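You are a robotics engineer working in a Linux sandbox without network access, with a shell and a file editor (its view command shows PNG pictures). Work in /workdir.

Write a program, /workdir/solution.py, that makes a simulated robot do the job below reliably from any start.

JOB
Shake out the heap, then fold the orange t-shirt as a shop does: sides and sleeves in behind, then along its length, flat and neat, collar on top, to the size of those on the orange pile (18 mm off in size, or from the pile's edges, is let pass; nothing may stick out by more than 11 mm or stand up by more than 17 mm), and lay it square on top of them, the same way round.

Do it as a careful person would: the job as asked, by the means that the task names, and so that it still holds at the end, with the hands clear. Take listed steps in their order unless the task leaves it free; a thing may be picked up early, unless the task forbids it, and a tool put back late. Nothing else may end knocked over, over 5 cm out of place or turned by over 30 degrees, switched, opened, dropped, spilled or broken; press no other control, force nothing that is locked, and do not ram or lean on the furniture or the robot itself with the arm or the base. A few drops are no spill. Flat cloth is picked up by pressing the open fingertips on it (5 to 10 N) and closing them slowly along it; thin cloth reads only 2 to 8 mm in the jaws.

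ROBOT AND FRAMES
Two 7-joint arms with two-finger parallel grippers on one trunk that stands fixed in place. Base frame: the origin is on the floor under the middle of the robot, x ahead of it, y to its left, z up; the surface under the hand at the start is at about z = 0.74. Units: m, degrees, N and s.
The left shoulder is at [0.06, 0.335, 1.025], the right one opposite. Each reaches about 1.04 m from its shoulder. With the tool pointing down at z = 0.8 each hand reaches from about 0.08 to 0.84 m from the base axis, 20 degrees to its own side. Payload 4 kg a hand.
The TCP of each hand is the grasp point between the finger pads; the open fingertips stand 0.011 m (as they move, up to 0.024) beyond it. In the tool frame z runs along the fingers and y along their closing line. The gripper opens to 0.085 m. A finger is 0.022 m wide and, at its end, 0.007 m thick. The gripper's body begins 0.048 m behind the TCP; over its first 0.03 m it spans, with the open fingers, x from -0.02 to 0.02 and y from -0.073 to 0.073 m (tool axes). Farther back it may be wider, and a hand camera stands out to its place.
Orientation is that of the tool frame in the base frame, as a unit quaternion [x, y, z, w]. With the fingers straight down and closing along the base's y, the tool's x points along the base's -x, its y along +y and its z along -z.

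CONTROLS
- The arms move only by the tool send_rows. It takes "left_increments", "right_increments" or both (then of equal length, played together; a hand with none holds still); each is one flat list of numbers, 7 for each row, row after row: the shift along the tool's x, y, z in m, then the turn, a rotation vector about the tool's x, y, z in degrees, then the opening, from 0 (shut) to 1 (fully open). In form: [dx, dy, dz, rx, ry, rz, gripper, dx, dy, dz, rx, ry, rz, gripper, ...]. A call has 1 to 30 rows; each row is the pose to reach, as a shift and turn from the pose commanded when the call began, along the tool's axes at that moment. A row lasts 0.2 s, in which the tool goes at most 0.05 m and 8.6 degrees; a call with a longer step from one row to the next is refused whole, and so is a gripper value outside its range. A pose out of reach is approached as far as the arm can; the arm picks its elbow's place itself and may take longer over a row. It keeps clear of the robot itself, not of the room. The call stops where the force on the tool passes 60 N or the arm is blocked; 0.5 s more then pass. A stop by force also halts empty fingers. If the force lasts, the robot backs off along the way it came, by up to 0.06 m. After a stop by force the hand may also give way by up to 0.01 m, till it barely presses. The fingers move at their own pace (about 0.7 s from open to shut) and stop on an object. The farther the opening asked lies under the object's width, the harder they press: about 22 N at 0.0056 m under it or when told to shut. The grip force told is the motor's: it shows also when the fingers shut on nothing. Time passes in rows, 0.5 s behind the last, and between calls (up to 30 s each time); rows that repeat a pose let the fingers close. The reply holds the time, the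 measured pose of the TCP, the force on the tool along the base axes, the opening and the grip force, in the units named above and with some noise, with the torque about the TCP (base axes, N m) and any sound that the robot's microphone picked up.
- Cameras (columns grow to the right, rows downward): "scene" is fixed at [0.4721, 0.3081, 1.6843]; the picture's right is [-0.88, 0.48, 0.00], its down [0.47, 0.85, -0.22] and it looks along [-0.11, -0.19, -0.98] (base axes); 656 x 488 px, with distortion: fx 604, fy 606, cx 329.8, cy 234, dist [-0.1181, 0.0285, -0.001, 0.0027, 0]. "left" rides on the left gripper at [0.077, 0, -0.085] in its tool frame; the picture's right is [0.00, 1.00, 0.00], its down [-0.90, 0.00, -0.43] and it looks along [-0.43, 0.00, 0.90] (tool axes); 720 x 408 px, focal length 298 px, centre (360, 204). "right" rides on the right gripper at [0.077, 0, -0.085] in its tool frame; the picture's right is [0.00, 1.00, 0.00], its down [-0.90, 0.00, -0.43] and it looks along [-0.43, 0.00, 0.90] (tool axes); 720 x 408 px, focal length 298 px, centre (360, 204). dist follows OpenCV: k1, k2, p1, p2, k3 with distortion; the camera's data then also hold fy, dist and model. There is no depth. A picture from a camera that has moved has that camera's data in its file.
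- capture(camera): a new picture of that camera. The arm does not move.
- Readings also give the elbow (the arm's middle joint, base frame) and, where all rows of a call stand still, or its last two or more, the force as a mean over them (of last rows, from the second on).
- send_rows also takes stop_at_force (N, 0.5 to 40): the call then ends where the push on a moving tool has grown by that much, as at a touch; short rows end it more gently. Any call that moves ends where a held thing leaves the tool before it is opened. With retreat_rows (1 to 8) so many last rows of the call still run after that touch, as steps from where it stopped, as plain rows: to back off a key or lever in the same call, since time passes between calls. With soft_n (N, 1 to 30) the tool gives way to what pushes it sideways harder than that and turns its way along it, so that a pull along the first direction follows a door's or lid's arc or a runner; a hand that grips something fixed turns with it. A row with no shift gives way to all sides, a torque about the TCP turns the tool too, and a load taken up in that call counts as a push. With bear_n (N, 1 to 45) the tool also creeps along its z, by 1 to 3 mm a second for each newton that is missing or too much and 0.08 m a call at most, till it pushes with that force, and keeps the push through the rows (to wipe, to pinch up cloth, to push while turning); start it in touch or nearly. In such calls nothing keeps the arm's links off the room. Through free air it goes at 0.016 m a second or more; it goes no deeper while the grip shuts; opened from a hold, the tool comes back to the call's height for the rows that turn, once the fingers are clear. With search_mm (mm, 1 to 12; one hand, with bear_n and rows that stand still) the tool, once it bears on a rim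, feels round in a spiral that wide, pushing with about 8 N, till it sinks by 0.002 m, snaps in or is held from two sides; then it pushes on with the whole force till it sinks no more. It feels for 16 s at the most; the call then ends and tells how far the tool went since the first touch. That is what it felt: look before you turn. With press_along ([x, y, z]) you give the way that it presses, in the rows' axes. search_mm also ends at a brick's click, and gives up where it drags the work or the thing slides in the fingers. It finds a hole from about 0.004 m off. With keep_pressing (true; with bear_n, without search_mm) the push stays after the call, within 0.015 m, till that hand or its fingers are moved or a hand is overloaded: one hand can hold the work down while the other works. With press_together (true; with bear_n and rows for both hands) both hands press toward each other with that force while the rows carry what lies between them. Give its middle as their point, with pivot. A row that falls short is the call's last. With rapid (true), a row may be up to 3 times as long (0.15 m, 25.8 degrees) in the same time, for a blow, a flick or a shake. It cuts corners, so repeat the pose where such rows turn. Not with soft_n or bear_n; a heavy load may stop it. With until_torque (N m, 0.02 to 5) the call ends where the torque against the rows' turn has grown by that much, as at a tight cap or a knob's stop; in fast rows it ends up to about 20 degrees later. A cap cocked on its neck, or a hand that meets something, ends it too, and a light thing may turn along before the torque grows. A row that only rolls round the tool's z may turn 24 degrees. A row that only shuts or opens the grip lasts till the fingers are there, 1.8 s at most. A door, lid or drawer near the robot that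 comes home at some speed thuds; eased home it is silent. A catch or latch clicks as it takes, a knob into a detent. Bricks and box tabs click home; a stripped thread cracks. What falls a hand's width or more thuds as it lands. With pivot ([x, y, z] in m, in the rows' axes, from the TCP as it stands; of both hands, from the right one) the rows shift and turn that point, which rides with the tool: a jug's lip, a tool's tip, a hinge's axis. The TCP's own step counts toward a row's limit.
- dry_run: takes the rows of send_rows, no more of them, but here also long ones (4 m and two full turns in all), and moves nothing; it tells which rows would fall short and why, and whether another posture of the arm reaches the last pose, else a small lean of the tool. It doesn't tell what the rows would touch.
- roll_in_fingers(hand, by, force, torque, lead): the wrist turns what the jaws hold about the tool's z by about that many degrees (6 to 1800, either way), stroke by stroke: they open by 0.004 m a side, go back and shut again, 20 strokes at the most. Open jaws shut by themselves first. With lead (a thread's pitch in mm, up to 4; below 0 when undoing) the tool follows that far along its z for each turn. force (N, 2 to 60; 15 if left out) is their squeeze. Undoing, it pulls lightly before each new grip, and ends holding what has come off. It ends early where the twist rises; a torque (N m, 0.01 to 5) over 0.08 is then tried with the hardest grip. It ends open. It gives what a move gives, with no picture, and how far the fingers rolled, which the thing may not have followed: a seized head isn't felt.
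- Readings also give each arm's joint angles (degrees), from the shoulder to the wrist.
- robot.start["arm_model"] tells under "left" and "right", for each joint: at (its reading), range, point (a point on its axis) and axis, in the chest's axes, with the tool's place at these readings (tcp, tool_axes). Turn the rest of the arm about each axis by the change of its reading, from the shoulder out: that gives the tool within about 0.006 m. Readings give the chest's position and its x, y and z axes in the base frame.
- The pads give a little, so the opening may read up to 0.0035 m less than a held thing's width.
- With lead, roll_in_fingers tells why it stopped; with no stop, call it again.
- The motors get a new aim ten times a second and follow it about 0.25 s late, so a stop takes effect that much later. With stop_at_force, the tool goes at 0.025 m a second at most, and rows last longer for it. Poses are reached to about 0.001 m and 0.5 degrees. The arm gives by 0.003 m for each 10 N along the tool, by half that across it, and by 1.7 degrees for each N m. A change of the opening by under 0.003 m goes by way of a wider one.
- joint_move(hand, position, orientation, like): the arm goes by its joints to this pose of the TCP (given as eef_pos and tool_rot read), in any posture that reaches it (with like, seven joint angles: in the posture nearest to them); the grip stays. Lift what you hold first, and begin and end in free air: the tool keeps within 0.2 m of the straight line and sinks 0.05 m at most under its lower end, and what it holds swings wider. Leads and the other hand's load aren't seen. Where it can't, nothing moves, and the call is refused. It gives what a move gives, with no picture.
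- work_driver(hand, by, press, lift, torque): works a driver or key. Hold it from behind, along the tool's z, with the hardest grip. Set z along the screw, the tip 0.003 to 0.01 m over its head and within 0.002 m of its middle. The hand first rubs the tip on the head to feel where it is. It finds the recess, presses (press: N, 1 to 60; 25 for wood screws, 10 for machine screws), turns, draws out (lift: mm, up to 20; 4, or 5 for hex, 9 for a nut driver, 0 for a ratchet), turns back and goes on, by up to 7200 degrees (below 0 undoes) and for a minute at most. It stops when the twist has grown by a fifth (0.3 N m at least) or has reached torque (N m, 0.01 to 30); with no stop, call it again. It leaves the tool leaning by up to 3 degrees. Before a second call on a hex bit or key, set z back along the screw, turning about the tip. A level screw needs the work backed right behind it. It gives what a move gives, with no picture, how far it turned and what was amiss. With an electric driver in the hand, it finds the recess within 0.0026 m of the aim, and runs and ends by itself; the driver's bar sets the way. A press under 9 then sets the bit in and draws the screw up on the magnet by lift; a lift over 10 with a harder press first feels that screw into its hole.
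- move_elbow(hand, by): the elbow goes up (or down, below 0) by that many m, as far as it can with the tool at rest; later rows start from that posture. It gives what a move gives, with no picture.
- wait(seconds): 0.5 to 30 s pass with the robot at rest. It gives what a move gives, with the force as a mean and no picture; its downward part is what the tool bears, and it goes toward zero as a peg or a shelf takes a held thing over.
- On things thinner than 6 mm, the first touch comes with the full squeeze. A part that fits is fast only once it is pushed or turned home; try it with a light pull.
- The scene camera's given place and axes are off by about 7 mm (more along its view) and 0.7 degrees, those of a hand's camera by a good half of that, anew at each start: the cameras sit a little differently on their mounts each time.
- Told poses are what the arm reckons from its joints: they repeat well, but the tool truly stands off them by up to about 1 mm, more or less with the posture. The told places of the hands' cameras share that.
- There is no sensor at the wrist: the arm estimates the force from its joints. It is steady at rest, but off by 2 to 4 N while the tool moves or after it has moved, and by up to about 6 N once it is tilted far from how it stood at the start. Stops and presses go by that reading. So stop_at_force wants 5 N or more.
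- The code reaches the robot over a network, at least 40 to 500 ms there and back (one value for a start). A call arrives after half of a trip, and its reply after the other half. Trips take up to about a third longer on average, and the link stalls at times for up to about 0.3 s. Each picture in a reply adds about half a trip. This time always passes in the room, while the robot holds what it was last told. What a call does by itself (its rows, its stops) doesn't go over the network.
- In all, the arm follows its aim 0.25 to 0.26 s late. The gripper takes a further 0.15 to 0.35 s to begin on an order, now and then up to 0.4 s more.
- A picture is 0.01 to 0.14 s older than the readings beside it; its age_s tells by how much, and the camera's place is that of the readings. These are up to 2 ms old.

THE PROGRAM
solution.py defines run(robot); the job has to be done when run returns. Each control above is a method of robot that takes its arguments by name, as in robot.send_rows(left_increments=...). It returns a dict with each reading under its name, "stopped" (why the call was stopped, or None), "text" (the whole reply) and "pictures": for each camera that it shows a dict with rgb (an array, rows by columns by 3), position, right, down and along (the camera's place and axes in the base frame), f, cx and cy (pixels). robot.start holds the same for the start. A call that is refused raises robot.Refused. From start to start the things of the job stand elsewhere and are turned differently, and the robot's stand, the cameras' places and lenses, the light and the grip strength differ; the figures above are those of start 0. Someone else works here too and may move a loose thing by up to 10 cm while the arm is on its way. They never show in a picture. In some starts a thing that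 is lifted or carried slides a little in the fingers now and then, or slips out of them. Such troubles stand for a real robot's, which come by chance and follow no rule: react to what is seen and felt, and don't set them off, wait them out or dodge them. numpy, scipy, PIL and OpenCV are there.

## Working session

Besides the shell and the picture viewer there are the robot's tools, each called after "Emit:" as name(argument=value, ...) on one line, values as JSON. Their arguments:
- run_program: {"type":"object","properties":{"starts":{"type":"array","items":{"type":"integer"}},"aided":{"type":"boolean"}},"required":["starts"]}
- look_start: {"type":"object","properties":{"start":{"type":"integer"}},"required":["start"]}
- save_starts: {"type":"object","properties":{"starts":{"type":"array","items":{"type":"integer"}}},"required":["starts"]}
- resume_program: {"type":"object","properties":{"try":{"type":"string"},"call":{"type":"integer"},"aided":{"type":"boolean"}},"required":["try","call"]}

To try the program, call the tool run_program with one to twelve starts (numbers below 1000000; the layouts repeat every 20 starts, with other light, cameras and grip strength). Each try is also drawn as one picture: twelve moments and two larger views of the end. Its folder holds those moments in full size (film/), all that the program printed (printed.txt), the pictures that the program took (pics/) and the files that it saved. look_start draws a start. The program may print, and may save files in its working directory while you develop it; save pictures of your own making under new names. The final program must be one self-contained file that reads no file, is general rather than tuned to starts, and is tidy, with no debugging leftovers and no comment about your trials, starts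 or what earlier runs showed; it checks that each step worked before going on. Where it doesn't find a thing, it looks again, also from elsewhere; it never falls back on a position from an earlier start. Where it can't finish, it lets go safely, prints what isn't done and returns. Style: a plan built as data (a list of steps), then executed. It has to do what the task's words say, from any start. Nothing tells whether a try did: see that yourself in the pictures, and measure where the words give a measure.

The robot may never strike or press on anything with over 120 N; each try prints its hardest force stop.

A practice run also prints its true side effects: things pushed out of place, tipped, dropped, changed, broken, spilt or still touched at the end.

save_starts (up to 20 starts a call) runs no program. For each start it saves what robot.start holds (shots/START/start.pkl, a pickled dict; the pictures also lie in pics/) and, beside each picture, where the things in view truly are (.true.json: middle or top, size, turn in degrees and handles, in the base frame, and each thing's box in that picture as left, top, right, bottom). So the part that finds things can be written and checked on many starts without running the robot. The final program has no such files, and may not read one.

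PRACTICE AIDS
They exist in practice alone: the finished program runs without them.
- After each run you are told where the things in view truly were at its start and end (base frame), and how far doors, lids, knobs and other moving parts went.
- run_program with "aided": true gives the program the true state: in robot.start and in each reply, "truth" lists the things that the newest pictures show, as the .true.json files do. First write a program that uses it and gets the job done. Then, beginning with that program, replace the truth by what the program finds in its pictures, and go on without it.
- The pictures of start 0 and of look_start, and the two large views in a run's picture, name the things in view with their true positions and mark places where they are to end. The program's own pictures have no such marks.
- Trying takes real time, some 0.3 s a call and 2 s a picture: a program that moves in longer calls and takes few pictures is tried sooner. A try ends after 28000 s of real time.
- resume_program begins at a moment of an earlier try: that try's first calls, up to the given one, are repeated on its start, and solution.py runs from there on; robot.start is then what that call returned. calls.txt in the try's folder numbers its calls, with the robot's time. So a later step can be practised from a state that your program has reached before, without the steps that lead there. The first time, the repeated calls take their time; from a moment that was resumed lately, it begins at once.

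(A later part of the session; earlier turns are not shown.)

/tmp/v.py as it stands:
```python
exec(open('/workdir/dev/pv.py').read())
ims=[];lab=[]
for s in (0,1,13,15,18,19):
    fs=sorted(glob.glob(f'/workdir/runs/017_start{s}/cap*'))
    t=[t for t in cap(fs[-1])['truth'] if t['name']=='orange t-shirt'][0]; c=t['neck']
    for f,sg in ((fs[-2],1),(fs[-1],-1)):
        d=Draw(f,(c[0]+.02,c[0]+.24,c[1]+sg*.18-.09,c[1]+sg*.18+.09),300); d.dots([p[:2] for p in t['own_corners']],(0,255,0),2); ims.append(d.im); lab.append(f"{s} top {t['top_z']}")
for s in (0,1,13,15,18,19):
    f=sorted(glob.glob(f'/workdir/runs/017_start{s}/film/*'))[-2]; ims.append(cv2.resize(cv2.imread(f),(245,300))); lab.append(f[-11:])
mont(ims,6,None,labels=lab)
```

```bash
cd /workdir/dev; cat core/c_2job.py
```

```text
# ---------------------------------------------------------------- the job

AHEAD = vec(1, 0)
PILE_TOP = 0.04
PACKET_RIM = 0.012
ROUNDING = 0.006  # what the pile's rounded edges take off the size that is seen
GAP_TO_PILE = 0.045
SLANT = 40.0
TIME_LIMIT = 2400
REACHING = pointing(AHEAD, 52)  # keeps the wrist back from under a shelf when a hand is both high and far out
PARK = {"left": dict(tip=above((0.45, 0.52), 0.3), yaw=-180.0, grip=NIP_OPENING),
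        "right": dict(tip=above((0.47, -0.26), 0.25), yaw=-130.0, grip=NIP_OPENING)}


class Job:
    """The steps and their checks. A frame of the shirt starts at the hem and runs toward the collar."""

    def __init__(self, robot):
        self.robot = robot
        self.hands = Hands(robot)
        self.mount = np.zeros(6)
        self.mount_known = False
        self.near_edge = self.left_border = None
        self.pile = self.pile_size = None
        self.lane = self.lane_width = self.track = None
        self.sighting = None
        self.pile_is_covered = False

    @property
    def shirt(self):
        if self.sighting is None:
            raise Trouble("the shirt is not in sight")
        return self.sighting

    # ---- looking

    def photo(self, xy, height, yaw):
        self.hands.ease()
        self.hands.move({"left": self.hands.camera_at("left", xy, height, yaw), "right": PARK["right"]})
        return Photo(self.robot.capture(camera="left")["pictures"]["left"])

    def find(self, choose, plane, viewpoints):
        """Looks from one viewpoint after the other until `choose` finds a patch that has been seen all round."""
        view, patch = TopView(plane), None
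        for viewpoint in viewpoints:
            with suppress(Trouble):
                view.add(self.photo(*viewpoint), self.mount)
            patch = choose(view)
            if patch and len(patch.out_of_sight) < 12:
                break
        if patch is None:
            raise Trouble("the cloth is not in sight")
        return patch

    def find_folded(self, plane):
        """The folded shirt that lies uppermost at the pile's place."""
        guess = self.pile.origin if self.pile else vec(0.44, -0.05)

        def folded(view):
            for patch in view.patches(GRID[..., 1] < 0.25):
                frame, size = patch.box(AHEAD)
                near = np.linalg.norm(frame.origin - guess) < (0.15 if self.pile else 0.25)
                if near and patch.shows_print() and patch.area > 0.82 * size.prod() and 0.17 < min(size) and max(size) < 0.3:
                    return patch

        offsets = (0, 0.06), (0.12, 0.06), (-0.08, -0.04), (0.05, 0.15)
        return self.find(folded, plane, [(guess + offset, 0.44, -180) for offset in offsets])

    def find_pile(self):
        """The pile, and the free lane of table between it and whatever stands on the left."""
        patch = self.find_folded(PILE_TOP - 0.004)
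        self.pile, self.pile_size = patch.box(patch.points.mean(axis=0) - patch.lettering.mean(axis=0))
        beside = GRID[self.gap_to_pile(GRID) < 0.015]
        right = max(beside[beside[:, 0] < max(self.near_edge + 0.25, self.pile.origin[0]), 1])
        self.lane = Frame(vec(self.near_edge, min((self.left_border + right) / 2, right + 0.28)), AHEAD)
        self.track = Frame(vec(self.near_edge, right + 0.235), AHEAD)
        self.lane_width = 2 * (self.left_border - self.lane.origin[1])

    def gap_to_pile(self, points):
        return (abs(self.pile.local(points)) - self.pile_size / 2).max(axis=-1)

    def find_shirt(self, near, plane, viewpoints):
        off_pile = self.gap_to_pile(GRID) > 0.018

        def nearest(view):
            return max(view.patches(off_pile), default=None, key=lambda patch: np.sum(np.linalg.norm(patch.points - near, axis=1) < 0.25))

        self.sighting = self.find(nearest, plane, viewpoints)
        return self.sighting

    def look(self, near=None):
        """The shirt as it lies now."""
        near = self.lane.world(0.3, 0) if near is None else near
        offsets = (0, 0.06), (0, -0.1), (0.12, 0.16), (0.0, -0.22), (0.13, -0.3)
        return self.find_shirt(near, SHEET_HEIGHT, [(np.minimum(near + offset, 0.6), 0.56, -90) for offset in offsets])

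    def look_closely(self, near):
        """The folded shirt as it lies now."""
        return self.find_shirt(near, PACKET_RIM, [(near + offset, 0.42, -180) for offset in ((0, 0), (-0.08, 0.06), (0.03, -0.08))])

    def heights(self, patch, base):
        middle = patch.points.mean(axis=0)
        photos = [self.photo(middle + offset, base + 0.4, -180) for offset in ((-0.01, 0.09), (0.04, 0.01))]
        return relief(photos, self.mount, patch, base)

    def survey(self):
        """Finds the table's near edge, whatever stands on the left, the pile and the heap."""
        view = TopView(0)
        view.add(self.photo((0.51, 0.5), 0.56, -90), self.mount)
        self.near_edge = view.border(0, 0.40, 0.2, (0.28, 0.58))
        self.left_border = view.border(1, 0.47, 0.68, (self.near_edge + 0.03, self.near_edge + 0.25))
        self.find_pile()
        self.look()

    def take_stock(self):
        """Lets go, and finds out how things lie after a step that went wrong."""
        self.sighting = None
        self.let_go()
        if self.pile:
            if not self.pile_is_covered:
                with suppress(Trouble):
                    self.find_pile()
            if self.look().area < 0.07:
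                self.look_closely(self.shirt.points.mean(axis=0))

    def calibrate(self):
        """Finds out, once, how the camera sits on the hand."""
        if not self.mount_known:
            viewpoints = (0.42, 0.05, 0.56, -90), (0.33, 0.0, 0.4, -180), (0.3, -0.05, 0.56, -270)
            photos = [self.photo(self.lane.world(along, across), height, yaw) for along, across, height, yaw in viewpoints]
            self.mount, self.mount_known = fit_mount(photos, self.shirt), True
            self.look()

    # ---- shaking out

    def tip_bite(self, tip, **how):
        return Bite(tip, self.shirt.outward(tip), depth=0.034, play=90, **how)

    def free_tip(self, way):
        """The shirt's outermost point toward `way` that a hand can take without touching the pile."""
        free = self.shirt.outline[self.gap_to_pile(self.shirt.outline) > 0.04]
        if not len(free):
            raise Trouble("no end of the shirt is free")
        return free[np.argmax(free @ way)]

    def first_bite(self, end):
        """One of the shirt's ends; close by the pile, its left one; on the pile, its middle."""
        if self.sighting:
            outline = self.shirt.outline
            for tip in self.shirt.ends()[end], *outline[np.argsort(-outline[:, 1])]:
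                if tip[1] > -0.08 and self.gap_to_pile(tip) > 0.055 and np.linalg.norm(tip - SHOULDER["left"][:2]) < 0.82:
                    return self.tip_bite(tip)
        if not self.pile_is_covered:
            raise Trouble("no end of the shirt is free")
        return Bite(self.pile.origin, self.pile.along, NIP_HALF, 30, yaw=-90, height=PILE_TOP + PACKET_RIM)

    def draw_out(self):
        """Shakes the shirt out from the left hand and lays it down in a line, toward the right."""
        hands = self.hands

        def at(along, across, height, lean):
            tip = above(self.lane.world(along, across), height)
            return {"left": dict(tip=tip, yaw=-180.0, lean=least_lean("left", tip, lean))}

        hands.move({**PARK, "left": dict(tip=hands.tip("left") + 0.22 * UP)}, at(0.38, 0.1, 0.58, REACHING))
        self.pile_is_covered = False
        hands.shake(0.07)
        hands.move(at(0.44, 0.19, 0.49, REACHING), at(0.15, -0.2, 0.03, UPRIGHT))
        hands.release(["left"])

    def lay_toward_robot(self):
        """Shakes the shirt out between both hands and lays it down with the held edge nearest."""
        hands, lane = self.hands, self.lane
        pair = Pair(hands, hands.span() - 0.005)
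        hands.move({hand: dict(tip=hands.tip(hand) + 0.12 * UP) for hand in HANDS}, pair.at(lane, 0.36, 0.5))
        hands.ease()
        pair.span = min(hands.pull_taut(min(pair.span + 0.12, 0.58)), self.lane_width - 0.04)
        hands.move(pair.at(lane, 0.36, 0.5))
        hands.shake()
        legs = pair.at(lane, 0.53, 0.45, REACHING), {"rows": 2}, pair.at(lane, 0.53, 0.42, REACHING), pair.at(lane, 0.17, 0.06)
        pair.span = min(pair.span, self.lane_width - 0.11)
        hands.move(*legs, pair.at(lane, 0.08, 0.012))
        hands.release(HANDS)

    def better_bites(self):
        """What hung lowest takes the place of the nearer end; if that is the hem, the sleeve beside it that of the other."""
        ends, new = {side: self.free_tip(vec(-0.5, side)) for side in (1, -1)}, self.shirt.tip(AHEAD)
        side = min(ends, key=lambda side: np.linalg.norm(new - ends[side]))
        if self.shirt.is_corner(new):
            side, new = -side, self.shirt.tip(vec(1, -side))
        if np.linalg.norm(new - ends[side]) < 0.08:
            raise Trouble("no sleeve shows")
        ends[side] = new
        return {"left": self.tip_bite(ends[1]), "right": self.tip_bite(ends[-1])}

    def spread(self, bites):
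        """Hangs the shirt from two bites, then from better ones, until it hangs by its sleeves and lands with a straight hem."""
        for _ in range(5):
            self.hands.nip(bites)
            self.lay_toward_robot()
            if self.look().hem(AHEAD):
                return self.calibrate()
            bites = self.better_bites()

    def shake_out(self):
        """Ends with the shirt spread out and its hem farthest."""
        for end in 0, 1, 1, 0, 1:
            self.hands.nip({"left": self.first_bite(end)})
            self.draw_out()
            right, left = self.look().ends()
            if np.linalg.norm(left - right) > 0.445:
                return self.spread({"left": self.tip_bite(left), "right": self.tip_bite(right)})

    def corner_bite(self, frame, side, **how):
        """A bite across a side edge, at the end where the frame has its origin."""
        across = np.median(self.shirt.edge(frame, vec(0, side), 0.008, 0.03)[:, 1])
        inside = across - side * 0.02
        along = np.median(self.shirt.edge(frame, vec(-1, 0), inside - 0.015, inside + 0.015)[:, 0])
        return Bite(frame.world(along + 0.014, across), side * frame.across, **how)

    def lay_flat(self):
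        """Hangs the shirt by its hem in front of the table and draws it up over the edge, which spreads the sleeves."""
        hands, track, hem, back = self.hands, self.track, self.shirt.hem(AHEAD), pointing(-AHEAD, 15)
        if not hem:
            raise Trouble("the hem does not lie straight")
        hands.nip({hand: self.corner_bite(hem, side, play=10, yaw=bearing(-hem.along) - 180) for hand, side in zip(HANDS, (-1, 1))},
                  force=10, tilt=8)
        pair, end = Pair(hands, hands.span() + 0.005), max(0.53, 0.76 - self.near_edge)
        hands.move({hand: dict(tip=hands.tip(hand) + 0.1 * UP + 0.08 * flat(hem.along)) for hand in HANDS},
                   pair.at(track, 0.24, 0.33), pair.at(track, 0.16, 0.53))
        hands.ease()
        hands.move(pair.at(track, -0.04, 0.53), {"rows": 5})
        hands.move(pair.at(track, -0.08, 0.46), pair.at(track, -0.08, 0.22, back), pair.at(track, 0.05, 0.18, back),
                   pair.at(track, 0.16, 0.1), pair.at(track, 0.27, 0.07),
                   pair.at(track, end - 0.1, 0.04, level=True), pair.at(track, end, 0.006, level=True))
        hands.release(HANDS)
        self.look()

    def turn_face_down(self):
        """Swaps the sleeves between the hands: a quarter turn in the air, down toward the pile, and a quarter turn again."""
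        if not self.shirt.shows_print():
            return
        hands = self.hands
        hands.nip({hand: self.tip_bite(self.free_tip(vec(-0.6, side))) for hand, side in zip(HANDS, (1, -1))})
        pair = Pair(hands, min(hands.span(), 0.38))
        left, right = self.left_border - 0.2, GRID[self.gap_to_pile(GRID) < 0, 1].max() + 0.09
        stations = (left, 30, 0.48), (left - 0.03, 60, 0.33), (right + 0.1, 90, 0.1), (right, 95, 0.012)
        hands.move({hand: dict(tip=hands.tip(hand) + 0.12 * UP) for hand in HANDS},
                   *(pair.at(Frame(vec(max(0.48, self.near_edge + 0.24), y), heading(turn)), 0, height) for y, turn, height in stations))
        hands.release(HANDS)
        self.look()
        self.spread({"left": self.tip_bite(self.free_tip(vec(1, -0.6)), yaw=-270),
                     "right": self.tip_bite(self.free_tip(vec(-1, -0.6)), yaw=-250, lean=(0, 30))})
        self.lay_flat()

    # ---- folding

    @property
    def half_width(self):
        return self.pile_size[1] / 2 + 0.001

    def spine(self, *sides):
        """The shirt's frame: midway between both side edges, or half a folded shirt inside the one given."""
        shirt, inside = self.shirt, self.half_width if len(sides) == 1 else 0.0
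        frame = Frame(shirt.points.mean(axis=0), -heading(SLANT / 2))
        frame.origin = frame.world(frame.local(shirt.outline)[:, 0].min(), 0)
        for _ in range(4):
            lines = [fit_line(shirt.edge(frame, vec(0, side), 0.05, 0.25)) - vec(0, side * inside) for side in sides]
            slope, offset = np.mean(lines, axis=0)
            frame = Frame(frame.world(0, offset), unit(frame.along + slope * frame.across))
            frame.origin = frame.world(np.median(shirt.edge(frame, vec(-1, 0), -0.08, 0.08)[:, 0]), 0)
        return frame

    def length(self, frame):
        return frame.local(self.shirt.outline)[:, 0].max()

    def sleeve_bite(self, frame, side):
        outward = unit(side * frame.across + 0.3 * frame.along)
        return Bite(self.shirt.tip(outward), outward, 0.03)

    def end_bites(self, frame, places, depth, stances):
        """Bites at two places across the near end, where the frame has its origin. A stance is a hand's yaw and its lean to the left."""
        bites = {}
        for hand, at, (yaw, lean) in zip(HANDS, sorted(places, reverse=True), stances):
            along = np.median(self.shirt.edge(frame, vec(-1, 0), at - 0.01, at + 0.01)[:, 0])
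            bites[hand] = Bite(frame.world(along, at), -frame.along, depth, 25, (0, lean), yaw)
        return bites

    def fold(self, crease, bites, misses, leans=None, rise=0.5):
        """Folds over the line across `crease`, along which the flap points. Each hand misses its mirror image by so much."""
        hands = self.hands
        hands.nip(bites, force=9, tilt=5)
        ends = {}
        for hand in bites:
            out, across = crease.local(hands.tip(hand)[:2])
            ends[hand] = above(crease.world(*vec(-out, across) + misses[hand]), 0.018)
        hands.turn_over(ends, leans or {hand: hands.pose[hand].lean for hand in bites}, rise)
        hands.slip_off(-crease.along)

    def slide(self, frame, goals, spots, height=SHEET_HEIGHT):
        """Slides the shirt so that its frame comes to each of `goals` in turn.

        Each hand presses at a spot of that frame, leaning toward a bearing that it has in the last goal.
        """
        def poses(place):
            turn = (bearing(place.along) - bearing(goals[-1].along) + 180) % 360 - 180
            return {hand: touching(hand, above(place.world(*spot), height), way + turn - 180, 5, 20 * heading(way + turn))
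                    for hand, (spot, way) in spots.items()}

        self.hands.slide([poses(place) for place in (frame, *goals)])

    def slide_left(self):
        """Slides the shirt to the left, so that the right sleeve trails out flat."""
        frame = self.spine(1, -1)
        goal = Frame(vec(frame.origin[0], min(frame.origin[1] + 0.1, self.left_border - 0.2)), frame.along)
        self.slide(frame, [goal], {"left": ((0.06, -0.12), 0), "right": ((0.37, -0.11), 70)})
        self.look()

    def fold_right(self):
        frame = self.spine(1, -1)
        out = frame.across
        bites = {"left": self.corner_bite(frame, 1, depth=0.02), "right": self.sleeve_bite(frame, 1)}
        leans = {"left": pointing(AHEAD + 1.2 * out, 35), "right": pointing(-out, 15)}
        self.fold(Frame(frame.world(0, self.half_width), out), bites, {"left": (0.0, 0), "right": (0.018, 0)}, leans)
        self.look()

    def place_beside_pile(self, slant=0.0):
        """The frame of the shirt when it lies with its right crease just clear of the pile; aslant, it lies farther out."""
        part = min(1.0, slant / 30)
        frame = Frame(vec(max(0.78 + 0.09 * part, self.near_edge + 0.53), 0.6), -heading(slant))
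        crease = np.array([frame.world(along, self.half_width) for along in np.linspace(0, 2 * self.pile_size[0], 40)])
        shifts = np.arange(0, 0.45 - 0.25 * part, CELL)
        shift = next((shift for shift in shifts if self.gap_to_pile(crease - (0, shift)).min() < 0.04 - 0.012 * part), shifts[-1])
        return Frame(frame.origin - (0, shift), frame.along)

    def place_aslant(self):
        """As much aslant as there is room for on the left."""
        places = [self.place_beside_pile(slant) for slant in np.linspace(SLANT, SLANT - 9, 4)]
        return next((place for place in places if place.world(0, -0.21)[1] < self.left_border), places[-1])

    def slide_aslant(self):
        """Slides the collar end toward the right hand, so that it can take the left sleeve, which trails out flat."""
        frame, goal = self.spine(1), self.place_aslant()
        self.slide(frame, [frame.halfway(goal), goal], {"left": ((0.06, 0.06), 15), "right": ((0.39, 0.07), 80)})
        self.look(goal.world(0.3, -0.05))

    def fold_left(self):
        frame = self.spine(1)
        out = -frame.across
        bites = {"left": self.corner_bite(frame, -1, depth=0.02), "right": self.sleeve_bite(frame, -1)}
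        leans = {"left": pointing(1.2 * out - frame.along, 35), "right": pointing(0.6 * out - frame.along, 30)}
        self.fold(Frame(frame.world(0, -self.half_width), out), bites, {"left": (0.0, 0.005), "right": (0.018, 0)}, leans)
        self.look(frame.world(0.3, 0))

    def slide_straight(self):
        """Slides the strip alongside the pile, where both hands reach both of its ends."""
        frame = self.spine(1, -1)
        goals = [self.place_beside_pile(slant) for slant in np.linspace(bearing(-frame.along), 0, 4)[1:]]
        self.slide(frame, goals, {"left": ((0.05, 0.05), -20), "right": ((0.42, 0.03), 40)}, PACKET_RIM)
        self.look(goals[-1].world(0.25, 0))

    def fold_length(self):
        """Folds the collar over to the hem, in a low roll that keeps the sleeves in their place."""
        frame = self.spine(1, -1)
        length = self.length(frame)
        top = Frame(frame.world(length, 0), -frame.along)
        neck = np.mean([top.local(self.shirt.tip(frame.along + side * frame.across / 4))[1] for side in (1, -1)])
        bites = self.end_bites(top, np.clip(neck, -0.012, 0.012) + vec(0.064, -0.064), 0.028, ((-90, -12), (-270, 12)))
        self.fold(Frame(frame.world(length / 2, 0), frame.along), bites, {"left": (-0.004, -0.002), "right": (-0.004, 0.002)}, rise=0.33)
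        self.look_closely(frame.world(length / 4, 0))

    # ---- onto the pile

    def place_behind_pile(self):
        return Frame(self.pile.world(self.pile_size[0] + GAP_TO_PILE, 0), self.pile.along)

    def slide_behind(self):
        """Slides the folded shirt round the pile's corner until it lies in line with the pile."""
        self.find_pile()
        frame, goal = self.shirt.rectangle(AHEAD)[0], self.place_behind_pile()
        along, across = goal.local(frame.origin)
        clear = Frame(goal.world(max(0.0, along / 2), across if along < 0 else across / 2), goal.along)
        self.slide(frame, [clear, goal], {"left": ((-0.02, 0.078), -35), "right": ((-0.02, -0.062), 30)}, 0.016)
        self.look_closely(goal.origin)

    def lay_on_pile(self):
        """Takes the shirt by its fold and draws it up onto the pile, flat all the way."""
        hands = self.hands
        self.find_pile()
        packet, size = self.shirt.rectangle(self.pile.along)
        hands.nip(self.end_bites(Frame(packet.world(-size[0] / 2, 0), packet.along), (0.075, -0.075), 0.03, ((-90, -27), (-90, 15))), force=9, tilt=8)
        starts = dict(hands.pose)
        turn = bearing(self.pile.along) - bearing(packet.along)

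        def held(along, height):
            leg = {}
            for hand, start in starts.items():
                tip = above(self.pile.world(*packet.local(start.tip[:2]) + (along, 0)), height)
                leg[hand] = dict(tip=tip, yaw=start.yaw + turn, lean=least_lean(hand, tip, start.lean))
            return leg

        first = self.pile.local(packet.origin)[0]
        self.pile_is_covered = True
        hands.move(held(first - 0.03, PILE_TOP + 0.05), held(first - 0.12, PILE_TOP + 0.08), held(0.06, PILE_TOP + 0.06),
                   held(-0.014, PILE_TOP + 0.022), step=0.02)
        hands.slip_off(-self.pile.along)

    def let_go(self):
        """Lays down in the lane whatever hangs from a hand, and takes the open hands out of the way."""
        hands = self.hands
        held = [hand for hand in hands.holding() if hands.tip(hand)[2] > TABLE + 0.035][:1]
        free = [hand for hand in HANDS if hand not in held]
        hands.move({"rows": 4, **{hand: dict(grip=NIP_OPENING) for hand in free}},
                   {hand: hands.shifted(hand, max(0.0, TABLE + 0.12 - hands.tip(hand)[2]) * UP) for hand in free})
        hands.ease()
        hands.move({hand: PARK[hand] for hand in free})
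        for hand in held:
            tip = hands.tip(hand)
            path = (above(tip, 0.3 if tip[0] > self.near_edge + 0.3 else 0.52), above(self.lane.world(0.3, -0.08), 0.52),
                    above(self.lane.world(0.4, -0.08), 0.35), above(self.lane.world(0.2, -0.08), 0.03))
            hands.move(*({hand: dict(tip=tip)} for tip in path))
            hands.release([hand])

    # ---- checks

    def sees_shirt(self):
        return bool(self.sighting) or self.pile_is_covered

    def is_spread(self):
        return bool(self.shirt.hem(AHEAD))

    def is_long(self, frame):
        return abs(self.length(frame) / self.pile_size[0] - 2.1) < 0.13

    def sleeve_reach(self, frame, side):
        body = np.median(self.shirt.edge(frame, vec(0, side), 0.05, 0.25)[:, 1])
        return side * (frame.local(self.shirt.tip(side * frame.across))[1] - body)

    def crease_is_true(self, frame, side):
        crease = side * self.shirt.edge(frame, vec(0, side), 0.02, self.length(frame) - 0.06)[:, 1]
        return self.half_width - 0.02 < crease.min() and crease.max() < self.half_width + 0.013

    def is_flat(self):
        return self.is_spread() and self.is_long(self.spine(1, -1))

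    def is_face_down(self):
        return self.is_flat() and not self.shirt.shows_print()

    def has_right_sleeve_out(self):
        return self.is_face_down() and self.sleeve_reach(self.spine(1, -1), 1) > 0.035

    def is_half_folded(self):
        frame = self.spine(1)
        return self.is_long(frame) and self.crease_is_true(frame, 1) and self.sleeve_reach(frame, -1) > 0.02

    def lies_aslant(self):
        frame = self.spine(1)
        return self.is_half_folded() and frame.is_near(self.place_aslant(), 0.03, 7) and self.sleeve_reach(frame, -1) > 0.035

    def is_strip(self):
        frame = self.spine(1, -1)
        return self.is_long(frame) and self.crease_is_true(frame, 1) and self.crease_is_true(frame, -1)

    def lies_straight(self):
        return self.is_strip() and self.spine(1, -1).is_near(self.place_beside_pile(), 0.03, 7)

    def is_packet(self, patch, most_out):
        """Whether it lies chest up, has the size of the shirts on the pile, and nothing sticks out."""
        frame, size = patch.rectangle(AHEAD)
        return patch.shows_print() and abs(size - self.pile_size - ROUNDING).max() < 0.016 and patch.sticks_out(frame, size) < most_out

    def is_level(self, patch, base, most_up):
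        """Whether it is as thick as a folded shirt, and nothing stands up from it."""
        usual, highest = np.percentile(self.heights(patch, base), (50, 99.7))
        return usual > 0.012 and highest - usual < most_up

    def is_neat(self):
        return self.is_packet(self.shirt, 0.015) and self.is_level(self.shirt, 0.0, 0.022)

    def is_behind_pile(self):
        return self.is_packet(self.shirt, 0.015) and self.shirt.rectangle(AHEAD)[0].is_near(self.place_behind_pile(), 0.025, 7)

    def is_on_pile(self):
        if not self.pile_is_covered:
            return False
        patch = self.find_folded(PILE_TOP + PACKET_RIM)
        square = patch.sticks_out(self.pile, self.pile_size + ROUNDING) < 0.018
        return square and self.is_packet(patch, 0.011) and self.is_level(patch, PILE_TOP, 0.017)


# ---------------------------------------------------------------- the plan

@dataclass
class Step:
    name: str
    do: Callable
    check: Callable
    tries: int = 2


PLAN = [
    Step("find the pile and the heap", Job.survey, Job.sees_shirt, 3),
    Step("shake out the heap", Job.shake_out, Job.is_spread, 12),
    Step("lay the shirt flat", Job.lay_flat, Job.is_flat, 3),
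    Step("turn it face down", Job.turn_face_down, Job.is_face_down),
    Step("smooth out the right sleeve", Job.slide_left, Job.has_right_sleeve_out),
    Step("fold in the right side and sleeve", Job.fold_right, Job.is_half_folded),
    Step("smooth out the left sleeve", Job.slide_aslant, Job.lies_aslant),
    Step("fold in the left side and sleeve", Job.fold_left, Job.is_strip),
    Step("slide the shirt alongside the pile", Job.slide_straight, Job.lies_straight),
    Step("fold the shirt along its length", Job.fold_length, Job.is_neat),
    Step("slide it in line with the pile", Job.slide_behind, Job.is_behind_pile, 3),
    Step("lay it on the pile", Job.lay_on_pile, Job.is_on_pile),
]


def succeeds(job, action):
    """Runs a step or a check."""
    try:
        result = action(job)
        return result is None or bool(result)
    except (Trouble, job.robot.Refused) as trouble:
        print(f"{action.__name__}: {trouble}.")
        return False


def next_step(job, failed, tried):
    """The step that follows the last one whose result stands, if it has tries left. A survey that worked is kept."""
    for at in range(failed + 1, 0, -1):
        if (at > failed or tried[at] < PLAN[at].tries) and succeeds(job, PLAN[at - 1].check):
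            return at
    return 0 if failed == 0 and tried[0] < PLAN[0].tries else None


def run(robot):
    job, tried, at = Job(robot), [0] * len(PLAN), 0
    while at < len(PLAN):
        step = PLAN[at]
        tried[at:] = [tried[at] + 1] + [0] * (len(PLAN) - at - 1)
        if succeeds(job, step.do) and succeeds(job, step.check):
            at += 1
            continue
        print(f"Not right yet: {step.name}.")
        any(succeeds(job, Job.take_stock) for _ in range(2))
        failed, at = at, next_step(job, at, tried)
        if at is None or job.hands.reply["t"] > TIME_LIMIT:
            print("Not done:", "; ".join(step.name for step in PLAN[failed:]))
            return
    print("The shirt lies folded on the pile.")
```

```bash
cd /workdir/dev; cat core/dbg.py; echo ------; cat x15.py; echo ------; cat x17.py; echo ------; cat m12.py; echo -----; cat smoke.py; echo ----; cat b.sh; cat ed.py
```

```text
# ---------------------------------------------------------------- development hooks
import os, pickle, time, traceback
T0 = time.time()
def say(*a):
    with open("log.txt", "a") as f: f.write(" ".join(map(str, a)) + "\n")
class Spy:
    def __init__(s, robot): s.r = robot; s.start = robot.start; s.Refused = robot.Refused; s.n = 0; s.last = robot.start; s.truth = robot.start.get("truth"); s.calls = 0
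    def __getattr__(s, name):
        def call(**kw):
            import sys
            rep = getattr(s.r, name)(**kw); s.calls += 1
            names = [f.name for f in traceback.extract_stack()[:-1] if f.name not in ("call", "send", "move", "<module>", "run", "picture", "photo", "find", "_run_code", "_run_module_as_main", "main", "<listcomp>", "<lambda>", "_run")]
            if name == "capture":
                s.n += 1; s.truth = rep.get("truth")
                if "Mock" not in type(s.r).__name__:
                    pickle.dump({"pic": rep["pictures"][kw["camera"]], "truth": s.truth, "state": {k: v for k, v in s.last.items() if k not in ("pictures", "truth")}}, open(f"cap_{s.n:03d}_{kw['camera']}_{(names or [0])[-1]}.pkl", "wb"))
                t = next((t for t in s.truth or [] if t["name"] == "orange t-shirt"), None)
                say(f"#{s.calls} cap {s.n} {kw['camera']} {'/'.join(names[-3:])}", f"open {t['lies_open']} top {t['top_z']}" if t and "lies_open" in t else "")
            else:
                s.last = rep
                say(f"#{s.calls} r{time.time()-T0:.0f} t{rep['t']:.0f} {'/'.join(names[-3:])} " + " ".join(f"{h[0].upper()}{np.round(rep[h+'_eef_pos'],3).tolist()} w{rep[h+'_gripper_width']*1000:.1f} F{np.linalg.norm(rep[h+'_force']):.0f}" + (f" J{np.round(rep[h+'_joint angles'][4:]).astype(int).tolist()}" if rep[h+'_joint angles'][5] < 0 or abs(rep[h+'_joint angles'][6]) > 160 or name == "joint_move" else "") + (f" E{np.round(rep[h+'_elbow'],2).tolist()}" if name == "move_elbow" or rep[h+'_elbow'][1] < -0.35 else "") for h in HANDS if h + "_increments" in kw or kw.get("hand") == h), ("STOP " + rep["stopped"][:110]) if rep["stopped"] else "", *[l[:200] for l in rep["text"].split("\n") if "out of reach" in l])
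            return rep
        return call
real_run = run
def run(robot):
    try: main(Spy(robot))
    except Exception as e:
        say(traceback.format_exc()); _print("EXC", repr(e)[:100])
def state(j): say("STATE", dict(tr=round(float(j.track.origin[1]), 3), lane=j.lane.origin.round(4).tolist(), lw=round(float(j.lane_width), 3), pile=j.pile.origin.round(4).tolist(), pa=j.pile.along.round(4).tolist(), ps=j.pile_size.round(4).tolist(), mount=j.mount.round(5).tolist()))
def restore(robot, d):
    j = Job(robot); j.lane = Frame(vec(*d["lane"]), AHEAD); j.lane_width = d["lw"]; j.near_edge = d['lane'][0]; j.track = Frame(vec(d['lane'][0], d.get('tr', 0.3)), AHEAD); j.left_border = d['lane'][1] + d['lw'] / 2; j.pile = Frame(vec(*d["pile"]), vec(*d["pa"])); j.pile_size = vec(*d["ps"]); j.mount = vec(*d["mount"]); j.mount_known = True
    return j
S15 = dict(lane=[0.218, 0.336], lw=0.56, pile=[0.3996, -0.0767], pa=[0.9864, 0.1644], ps=[0.2331, 0.2111], mount=[-0.0045, 0.002, 0.0024, -0.001, -0.0016, -0.0042])
def stereo(j, xy, h=0.36):
    for d in (-1, 1): j.photo(vec(*xy) + d * vec(0.035, 0.035) + vec(0, 0.04), h, -90)
def peek(j, tag=""):
    j.robot.capture(camera="scene"); t = next((t for t in j.robot.truth or [] if t["name"] == "orange t-shirt"), None)
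    if t:
        c = np.array(t["own_corners"]); n = np.array(t["neck"]); m = c[:2].mean(0); across = unit(c[0] - c[1]) * np.sign(c[0, 1] - c[1, 1]); down = unit(n - m); nor = unit(np.cross(down, across))
        s = c[2:][np.argsort(-c[2:, 1])]
        say("PEEK", tag, "neck", n.tolist(), "tips(out of plane +x/up, across)", [(int(1000 * (p - m) @ nor), int(1000 * (p - n) @ across)) for p in s], "z", s[:, 2].tolist())
def metrics(j, name):
    s = j.sighting; mm = lambda v: np.round(np.asarray(v) * 1000).astype(int).tolist(); out = {}
    try:
        if name in ("lay_flat", "turn_face_down", "slide_left", "fold_right", "slide_aslant", "fold_left", "slide_straight"):
            f = j.spine(1, -1) if name in ("lay_flat", "turn_face_down", "slide_left", "fold_left", "slide_straight") else j.spine(1)
            out = dict(o=mm(f.origin), b=round(float(bearing(-f.along)), 1), L=mm(j.length(f)), let=len(s.lettering))
            for side in (1, -1): out[side] = [mm(side * np.median(s.edge(f, vec(0, side), a, a + 0.02)[:, 1])) for a in (0.02, 0.12, 0.24, 0.33, 0.42)] + [mm(side * f.local(s.tip(side * f.across))[1])]
            out["hem"] = [mm(np.median(s.edge(f, vec(-1, 0), c - 0.01, c + 0.01)[:, 0])) for c in (-0.085, 0, 0.085)]
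    except Exception as e: out["exc"] = repr(e)[:60]
    if out: say("M", name, out)
_su = Job.heights
def heights(j, patch, base):
    h = _su(j, patch, base); say("M heights", np.round(np.percentile(h, [10, 50, 90, 99, 99.7]) * 1000).astype(int).tolist(), "sure", round(len(h) / len(patch.points), 2)); return h
Job.heights = heights
_ip = Job.is_packet
def is_packet(j, s, most):
    f, size = s.rectangle(AHEAD); mm = lambda v: np.round(np.asarray(v) * 1000).astype(int).tolist()
    say("M packet", mm(size), "out", mm(s.sticks_out(f, size)), "pile", mm(j.pile_size), "off", mm(j.pile.local(f.origin)), round(float(bearing(f.along) - bearing(j.pile.along)), 1), "over", mm(s.sticks_out(j.pile, j.pile_size + ROUNDING)), "let", len(s.lettering)); return _ip(j, s, most)
Job.is_packet = is_packet
_print = print
def print(*a): say("PRINT", *a)
class Cut(Exception): pass
def instrument(lenient_from=99, tmax=1e9):
    for k, p in enumerate(PLAN):
        def do(j, f=p.do):
            j.robot.job = j
            if j.hands.reply["t"] > tmax and f.__name__ in ("shake_out", "lay_flat", "turn_face_down") or j.hands.reply["t"] > tmax + 330: raise Cut("time")
            say("STEP", f.__name__, "call", j.robot.calls, "t", round(j.hands.reply["t"]))
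            f(j); metrics(j, f.__name__)
            if f.__name__ in ("survey", "shake_out"): state(j)
        def check(j, f=p.check, k=k, nm=p.do.__name__):
            import sys
            fresh = sys._getframe(2).f_code.co_name == "run"
            try: ok = bool(f(j))
            except Trouble as e: ok = False; say("CHECKEXC", repr(e))
            say("CHECK", f.__name__, ok, "" if fresh else "(back)")
            if fresh and k >= lenient_from: return True
            return ok
        do.__name__, check.__name__ = p.do.__name__, p.check.__name__
        p.do, p.check = do, check
------
def main(robot):
    instrument(lenient_from=4, tmax=470); real_run(robot)
------
PILES = [(.448,-.059),(.396,-.075),(.383,-.07),(.393,-.039),(.399,-.079),(.434,-.054),(.366,-.069),(.433,-.058),(.435,-.053),(.399,-.084),(.421,-.026),(.429,-.049),(.414,-.054),(.463,-.072),(.543,-.087),(.394,-.072),(.437,-.046),(.418,-.062),(.402,-.089),(.436,-.069)]
FAULTS = {1: ("fold_right/fold/turn_over", "left", 0, .5), 10: ("fold_left/fold/turn_over", "right", 0, .6), 11: ("fold_length/fold/turn_over", "left", 0, .6),
          16: ("do/lay_on_pile", "right", 0, .2), 17: ("do/lay_on_pile", "left", 0, .8), 19: ("do/lay_flat", "right", 2, .3), 6: ("shake_out/draw_out", "left", 0, 1.0),
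          2: ("spread/lay_toward_robot", "left", 2, .3), 14: "is_on_pile", 7: "is_on_pile", 18: "is_behind_pile", 13: "is_strip"}
def main(robot):
    top = max((t for t in robot.start["truth"] if t["name"] == "folded orange t-shirt"), key=lambda t: t["centre"][2])
    fault = FAULTS.get(int(np.argmin(np.linalg.norm(np.array(PILES) - top["centre"][:2], axis=1)))); say("FAULT", fault)
    if isinstance(fault, str):
        k = [p.check.__name__ for p in PLAN].index(fault); real, seen = PLAN[k].check, []
        def check(j):
            ok = real(j)
            if ok and not seen: seen.append(j.hands.reply["t"])
            return ok and j.shakes > getattr(check, "n", 0) if seen and hasattr(check, "n") else (setattr(check, "n", j.shakes) or False) if seen else ok
        check.__name__ = fault; PLAN[k].check = check
        so = PLAN[1].do
        def shake_out(j): j.shakes += 1; so(j)
        Job.shakes = 0; PLAN[1].do = shake_out
    elif fault:
        where, hand, skip, part = fault; send = Arms.send; count = [0]
        def faulty(a, rows, **o):
            names = "/".join(f.name for f in traceback.extract_stack()[:-1] if f.name != "move")
            if not names.endswith(where): return send(a, rows, **o)
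            count[0] += 1
            if count[0] != skip + 1: return send(a, rows, **o)
            send(a, rows[:max(1, int(len(rows) * part))], **o); p = a.pose[hand]; back = p.tip - 0.035 * p.rot.apply(UP); say("PRINT injected slip", hand)
            send(a, a.rows([{"rows": 5, hand: dict(grip=0.5)}, {"rows": 3, hand: dict(tip=back, lean=p.lean)}, {"rows": 6, hand: dict(grip=0.0)}], 0.04, 8))
            a.reply = dict(a.reply, stopped="slip"); return False
        Arms.send = faulty
    instrument(tmax=850); real_run(robot)
------
exec(open("/workdir/dev/m9.py").read().split("\nif __name__")[0])
for L in LAY[:3]:
    print('--',L)
    for hand,tip,other in (('left',(.8,.25,.1),(.8,.12,.1)),('right',(.8,.12,.1),(.8,.25,.1)),('right',(.6,-.13,.12),(.6,.02,.12)),('left',(L[1]-.08,.45,.3),(L[1]-.08,.12,.3)),('right',(L[1]-.08,.12,.3),(L[1]-.08,.45,.3)),('right',(.7,.1,.45),(.7,.55,.45))):
        m,j=mkjob(L); m.quiet=True; h=j.hands; o='left' if hand=='right' else 'right'; h.move(PARK)
        le=lambda k,t: least_lean(k,above(t,t[2]),pointing(vec(0,-1 if k=='left' else 1),15))
        h.move({hand:dict(tip=above(tip,tip[2]),lean=le(hand,tip),grip=0.,yaw=-180.),o:dict(tip=above(other,other[2]),lean=le(o,other),yaw=-180.)}); m.quiet=False
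        try: j.let_go(); j.photo(j.pile.origin+(0,.06),.44,-180)
        except Trouble as e: print(hand,tip,e)
    m,j=mkjob(L); P=j.place_behind_pile(); j.sighting=rect(P)
    try: b=j.first_bite(0); print(b.edge); j.hands.nip({'left':b}); j.draw_out()
    except Trouble as e: print(e)
    j.pile_is_covered=True; j.sighting=None; j.hands.nip({'left':j.first_bite(0)}); j.draw_out()
-----
"""runs solution.run on the mock, feeding it the captures of an earlier run in order"""
import sys,os,glob; sys.path.insert(0,'/workdir/dev'); os.chdir('/workdir/tmp')
from mock import *
g=load(); m=Mock(15); m.quiet=True
caps_=iter(sorted(glob.glob('/workdir/runs/'+(sys.argv[1] if len(sys.argv)>1 else '017_start0')+'/cap*left*.pkl')))
class End(BaseException): pass
def capture(camera):
    f=next(caps_,None)
    if f is None: raise End()
    return {'pictures':{camera:pickle.load(open(f,'rb'))['pic']},'truth':None}
m.capture=capture
if os.path.exists('log.txt'): os.remove('log.txt')
try: g['run'](m)
except End: pass
if os.path.exists('log.txt'): print(''.join(l[:170] if len(l)<171 else l[:170]+'\n' for l in open('log.txt') if not l.startswith('#'))[-1800:])
----
#!/bin/bash
# b.sh exp.py : core + dev hooks + experiment -> solution.py
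cd /workdir/dev; cat core/[a-c]_*.py core/dbg.py "$@" > /workdir/solution.py; python3 -m py_compile /workdir/solution.py && echo ok; date
def sub(path, old, new, n=1):
    t=open(path).read(); assert t.count(old)>=1, (path, old[:60]); open(path,'w').write(t.replace(old,new) if n==0 else t.replace(old,new,n))
def cut(path, start, end, new):
    t=open(path).read(); i=t.index(start); k=t.index(end,i); open(path,'w').write(t[:i]+new+t[k:])
A='/workdir/dev/core/a_arms.py'; B='/workdir/dev/core/b_eye.py'; C='/workdir/dev/core/c_1cloth.py'; J='/workdir/dev/core/c_2job.py'; D='/workdir/dev/core/dbg.py'
```

```bash
cd /workdir/dev; cat mock.py; echo -----; cat m9.py; echo ----; cat st.py; echo ---; cat v.py; echo ---; cat fin.py; ls /workdir; ls /workdir/runs | tail -20
```

```text
import pickle, numpy as np, sys
from scipy.spatial.transform import Rotation as Rot
S0=pickle.load(open('/workdir/shots/0/start.pkl','rb'))
def rodr(a,t):
    K=np.array([[0,-a[2],a[1]],[a[2],0,-a[0]],[-a[1],a[0],0]]); return np.eye(3)+np.sin(t)*K+(1-np.cos(t))*K@K
M={h:(np.array(S0['arm_model'][h]['point']),np.array([a/np.linalg.norm(a) for a in np.array(S0['arm_model'][h]['axis'])]),np.array(S0['arm_model'][h]['at']),np.array(S0['arm_model'][h]['tcp']),np.array(S0['arm_model'][h]['tool_axes']).T) for h in('left','right')}
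C=np.array([0,0,1.025])
def fk(h,q):
    P,Ax,at,tcp,T=M[h]; R=np.eye(3); t=np.zeros(3); pts=[]; axes=[]
    for i in range(7):
        pts.append(R@P[i]+t+C); axes.append(R@Ax[i]); r=rodr(Ax[i],np.radians(q[i]-at[i])); t=R@(P[i]-r@P[i])+t; R=R@r
    return R@tcp+t+C, R@T, np.array(pts), np.array(axes)
def step(h,q,p,R):
    q=np.array(q,float)
    for _ in range(30):
        a,Q,pts,ax=fk(h,q); e=np.r_[p-a,Rot.from_matrix(R@Q.T).as_rotvec()*0.3]
        n=np.linalg.norm(e)
        if n<2e-4: break
        if n>0.02: e*=0.02/n
        J=np.r_[np.cross(ax,a-pts).T,ax.T*0.3]
        q+=np.degrees(J.T@np.linalg.solve(J@J.T+1e-4*np.eye(6),e))
    return q,n
def segd(a,b,c,d):
    u=np.linspace(0,1,12)[:,None]; return np.linalg.norm((a+u*(b-a))[:,None]-(c+u*(d-c))[None],axis=2).min()
def caps(h,q):
    p,R,pts,_=fk(h,q); z=R[:,2]; x=R[:,0]
    return [('base',pts[0],pts[1],.05),('upper',pts[1],pts[3],.05),('fore',pts[3],pts[5],.045),('wrist',pts[5],p-.08*z,.045),('cam',p-.09*z+.08*x,p-.16*z+.06*x,.025),('fing',p-.08*z,p+.015*z,.02)]
def shelf_gap(h,q,near):
    p,R,pts,_=fk(h,q); z=R[:,2]; x=R[:,0]; y=R[:,1]; C_=caps(h,q)[2:]+[('mod',p-.165*z+.075*x-.035*y,p-.165*z+.075*x+.035*y,.022)]
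    u=np.linspace(0,1,9)[:,None]; best=(9,'')
    for nm,a,b,r in C_:
        P=a+u*(b-a); d=np.hypot(np.maximum(near+.482-P[:,0],0),np.maximum(np.maximum(1.385-P[:,2],P[:,2]-1.46),0)).min()-r; best=min(best,(round(float(d),3),nm))
    return best
class Refused(Exception): pass
class Mock:
    Refused=Refused
    def __init__(s,n=0,truth=None,q=None):
        s.start=pickle.load(open(f'/workdir/shots/{n}/start.pkl','rb')); s.q=q or {h:np.array(s.start[h+'_joint angles']) for h in('left','right')}
        s.g={h:1.0 for h in s.q}; s.t=0; s.n=0; s.truth=truth; s.start['truth']=truth; s.warn=[]; s.quiet=False; s.start.update(s.reply())
    def reply(s):
        d={'t':s.t,'stopped':None,'text':'','pictures':{}}
        for h in s.q:
            p,R,pts,_=fk(h,s.q[h]); d.update({h+'_eef_pos':list(p),h+'_tool_rot':list(Rot.from_matrix(R).as_quat()),h+'_force':[0,0,0],h+'_gripper_width':max(0.004,0.085*s.g[h]),h+'_joint angles':s.q[h].round(1).tolist(),h+'_elbow':pts[3].round(3).tolist()})
        return d
    def capture(s,camera): return {'pictures':{camera:s.start['pictures'].get(camera) if s.start['pictures'] else None},'truth':s.truth}
    def joint_move(s,hand,position,orientation,like):
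        s.q[hand]=like
        for _ in range(5): s.q[hand],e=step(hand,s.q[hand],np.array(position),Rot.from_quat(orientation).as_matrix())
        return s.reply()
    def move_elbow(s,hand,by):
        q=np.array(s.q[hand],float); p,R,pts,_=fk(hand,q); goal=pts[3][2]+by
        for _ in range(150):
            a,Q,pts,ax=fk(hand,q); J=np.r_[np.cross(ax,a-pts).T,ax.T]; n=np.linalg.svd(J)[2][-1]
            dz=np.cross(ax[:3],pts[3]-pts[:3])[:,2]@n[:3]
            if abs(dz)<0.004 or pts[3][2]>=goal: break
            q,_=step(hand,q+np.sign(dz)*n*1.5,p,R)
        s.q[hand]=q; s.t+=1.5; s.elb=getattr(s,'elb',0)+1
        return s.reply()
    def wait(s,seconds): return s.reply()
    def send_rows(s,left_increments=None,right_increments=None,rapid=False,**kw):
        s.n+=1; rows={h:np.reshape(r,(-1,7)) for h,r in(('left',left_increments),('right',right_increments)) if r is not None}
        base={h:fk(h,s.q[h])[:2] for h in rows}; n=len(next(iter(rows.values()))); assert n<=30; w={}
        for h,r in rows.items():
            r0=np.r_[np.zeros((1,7)),r]; k=3 if rapid else 1
            assert np.linalg.norm(np.diff(r0[:,:3],axis=0),axis=1).max()<=0.05*k,'step'
            RR=Rot.from_rotvec(r0[:,3:6],degrees=True); assert np.degrees((RR[:-1].inv()*RR[1:]).magnitude()).max()<=8.6*k,'turn'
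        for i in range(n):
            for h,r in rows.items():
                p0,R0=base[h]; s.q[h],e=step(h,s.q[h],p0+R0@r[i,:3],R0@Rot.from_rotvec(r[i,3:6],degrees=True).as_matrix()); s.g[h]=r[i,6]; q=s.q[h]
                pts=fk(h,q)[2]
                for name,bad,v in(('err',e>2e-3,e),('j2',q[1]<0,q[1]),('j4',not 15<q[3]<144,q[3]),('j6',abs(q[5])>113,q[5]),('j7',abs(q[6])>171,q[6]),('j5',abs(q[4])>160,q[4]),('j3',abs(q[2])>70,q[2]),('wall',pts[3:,1].min()<-0.385,pts[3:,1].min())):
                    if bad: w[h+' '+name]=(i,round(float(v),3))
                sg=shelf_gap(h,q,getattr(s,'near',.205))
                if sg[0]<getattr(s,'shelf_margin',0.04) and sg[0]<w.get('shelf',(0,1))[1]: w['shelf']=(i,sg[0],sg[1],h[0],tuple(fk(h,q)[0].round(2).tolist()))
                for nm,a,b,rad in caps(h,q)[2:5]:
                    if min(a[2],b[2])-rad<0.745: w[h+' table '+nm]=(i,round(float(min(a[2],b[2])-rad),3))
            cl,cr=caps('left',s.q['left']),caps('right',s.q['right'])
            d=min((segd(a[1],a[2],b[1],b[2])-a[3]-b[3],a[0],b[0]) for a in cl for b in cr)
            if d[0]<0.042 and d[0]<w.get('arms',(0,1))[1]: w['arms']=(i,round(float(d[0]),3),d[1],d[2])
        s.t+=0.2*n+0.7
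        if w:
            s.warn.append(w)
            if not s.quiet:
                import traceback; fr=[f for f in traceback.extract_stack() if f.filename=='sol' and f.name not in('call','send','move')][::-1]
                seen=s.__dict__.setdefault('seen',{}); w={k:v[1:] for k,v in w.items() if k not in seen or k=='shelf' or (k=='arms' and v[1]<seen[k][0]-0.005 or k=='arms' and s.n-seen['n']>3)}; seen.update(w)
                if 'arms' in w: seen['n']=s.n
                if w: print('call',s.n,'/'.join(f.name for f in fr[:3]),w)
        return s.reply()
def load(path='/workdir/solution.py'):
    g={}; exec(compile(open(path).read(),'sol','exec'),g); return g
-----
exec(open("/workdir/dev/m3.py").read().split("\nif __name__")[0])
LAY=((1,.205,.635,(.37,-.07,3)),(14,.305,.585,(.543,-.087,6)),(5,.205,.635,(.414,-.054,27)),(3,.205,.635,(.393,-.039,-9)),(2,.205,.635,(.54,-.03,20)),(4,.205,.635,(.50,-.09,-9)),(0,.255,.635,(.448,-.059,22)))
def rect(f,a=.12,c=.107): return patch([f.world(-a,-c),f.world(a,-c),f.world(a,c),f.world(-a,c)])
def narrow(f): return patch([f.world(a,c) for a,c in ((0,.17),(.3,.17),(.43,.195),(.45,.1),(.45,-.1),(.43,-.195),(.3,-.17),(0,-.17))])
g['relief']=lambda *a: np.full(5,.02)
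def mkjob(L):
    m,j=job(*L); m.near=L[1]; j.near_edge=L[1]; j.left_border=L[2]; j.mount_known=True
    def ff(plane):
        j.photo(j.pile.origin+(0,.06),.44,-180); p=rect(j.pile,.116,.104); p.lettering=j.pile.world(-.08,0)[None]; return p
    j.find_folded=ff; j.photo((.51,.5),.56,-90); j.find_pile(); return m,j
if __name__=='__main__':
  for L in (LAY if len(sys.argv)<2 or sys.argv[1]=='a' else [LAY[int(sys.argv[1])]]):
    m,j=mkjob(L); W=j.lane.world
    if len(sys.argv)>2: show(m)
    f0=Frame(W(.5,0),heading(183)); f=Frame(vec(L[1]+max(.53,.76-L[1])+.014,j.track.origin[1]),heading(181)); f1=Frame(vec(f.origin[0],min(f.origin[1]+.1,L[2]-.2)),f.along); f2=j.place_aslant(); f3=j.place_beside_pile()
    ry=GRID[j.gap_to_pile(GRID)<0,1].max()+.09; ft=Frame(vec(max(.48,L[1]+.24),ry+.42),heading(-85))
    print('--',L,'tr',j.track.origin[1].round(3),'aslant',f2.origin.round(3),round(bearing(-f2.along)),'straight',f3.origin.round(3))
    st=iter([shirt_poly(f0),shirt_poly(f),narrow(ft),shirt_poly(f0),shirt_poly(f),shirt_poly(f1),shirt_poly(f1,0,1),shirt_poly(f2,0,1),shirt_poly(f2,0,0),shirt_poly(f3,0,0),rect(Frame(f3.world(.12,0),AHEAD)),rect(j.place_behind_pile())])
    def fs(near,plane,vps):
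        for v in vps[:2 if plane<.01 else 1]: j.photo(*v)
        j.sighting=next(st); j.sighting.lettering=np.zeros((300,2)); return j.sighting
    j.find_shirt=fs; j.look()
    for name,do,check in [(p.name,p.do,p.check) for p in PLAN[2:]]:
        try: do(j); check(j)
        except Trouble as e: print(name,'TROUBLE',e)
    j.let_go(); print(m.t)
----
"""st.py run starts: one line per start with the steps, times and outcomes"""
import sys,glob,re
for s in sys.argv[2].split(','):
    for d in sorted(glob.glob(f'/workdir/runs/{sys.argv[1]}_start{s}'),key=lambda d:int(d.split('start')[-1])):
        out=[]; lays=''
        for l in open(d+'/log.txt'):
            if l.startswith('STEP'): w=l.split(); out.append(f"{w[1].replace('fold_','').replace('slide_','s_')}@{w[3]}"); lays=''
            elif l.startswith('CHECK ') and '(back)' not in l: out[-1]+='' if 'True' in l else '!'
            elif l.startswith('PRINT') and 'Not right' not in l: out[-1]+='['+l[6:].strip().split(': ')[-1][:44]+']'
            elif 'draw_out/release' in l: out[-1]+='d'
            elif 'lay_toward_robot/release' in l: out[-1]+='l'
            elif 'STOP' in l and 'as much as was asked' not in l: out[-1]+='<'+l.split()[0]+' '+l.split('STOP')[1][:30]+'>'
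        print(d.split('start')[-1]+':',' '.join(out[1:]))
---
"""v.py run starts [regex]: metrics, checks and stops of the logs"""
import sys,glob,re
pat=sys.argv[3] if len(sys.argv)>3 else r'^M |^CHECK|^TROUBLE|STOP (?!.*as much as was asked)|Error|Trouble|out of reach|J\['
for s in sys.argv[2].split(','):
    for d in sorted(glob.glob(f'/workdir/runs/{sys.argv[1]}_start{s}')):
        print('==',d[14:])
        for l in open(d+'/log.txt'):
            if re.search(pat,l): print(re.sub(r"['{}]",'',l.rstrip()).replace(', ',' ').replace(': ',':')[:230])
---
"""fin.py run: true end state against the top shirt of the pile (aided runs)"""
import pickle,glob,sys,numpy as np
for d in sorted(glob.glob(f'/workdir/runs/{sys.argv[1]}_start*'),key=lambda d:int(d.split('start')[-1])):
    pile=None
    for f in sorted(glob.glob(d+'/cap*')):
        for x in pickle.load(open(f,'rb'))['truth'] or []:
            if x['name']=='folded orange t-shirt' and x['centre'][2]>.76: pile=x
            if x['name']=='orange t-shirt': t=x
    a=np.radians(pile['yaw']+90); R=np.array([[np.cos(a),np.sin(a)],[-np.sin(a),np.cos(a)]]); loc=lambda p:(np.array(p)[...,:2]-pile['centre'][:2])@R.T*1000
    c=loc(t['corners']+t['own_corners']+[t['neck']]); C=c[:4]
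    print(d.split('start')[-1],'top',round((t['top_z']-.781)*1000),'edges(near,far,right,left; + = beyond)',[int(round(v)) for v in(-c[:,0].min()-122,c[:,0].max()-122,-c[:,1].min()-107.5,c[:,1].max()-107.5)],'corners',' '.join('%d,%d'%tuple(p) for p in sorted(C.tolist(),key=lambda p:(p[0]>0,p[1]))),'neck %d,%d'%tuple(c[-1]))
__pycache__
dev
pics
runs
shots
solution.py
start0
tmp
051_start30
051_start31
051_start32
051_start33
051_start34
051_start36
051_start37
052_start40
052_start42
052_start43
052_start44
052_start45
052_start46
052_start47
052_start48
052_start49
052_start52
052_start53
052_start55
053_start55
```

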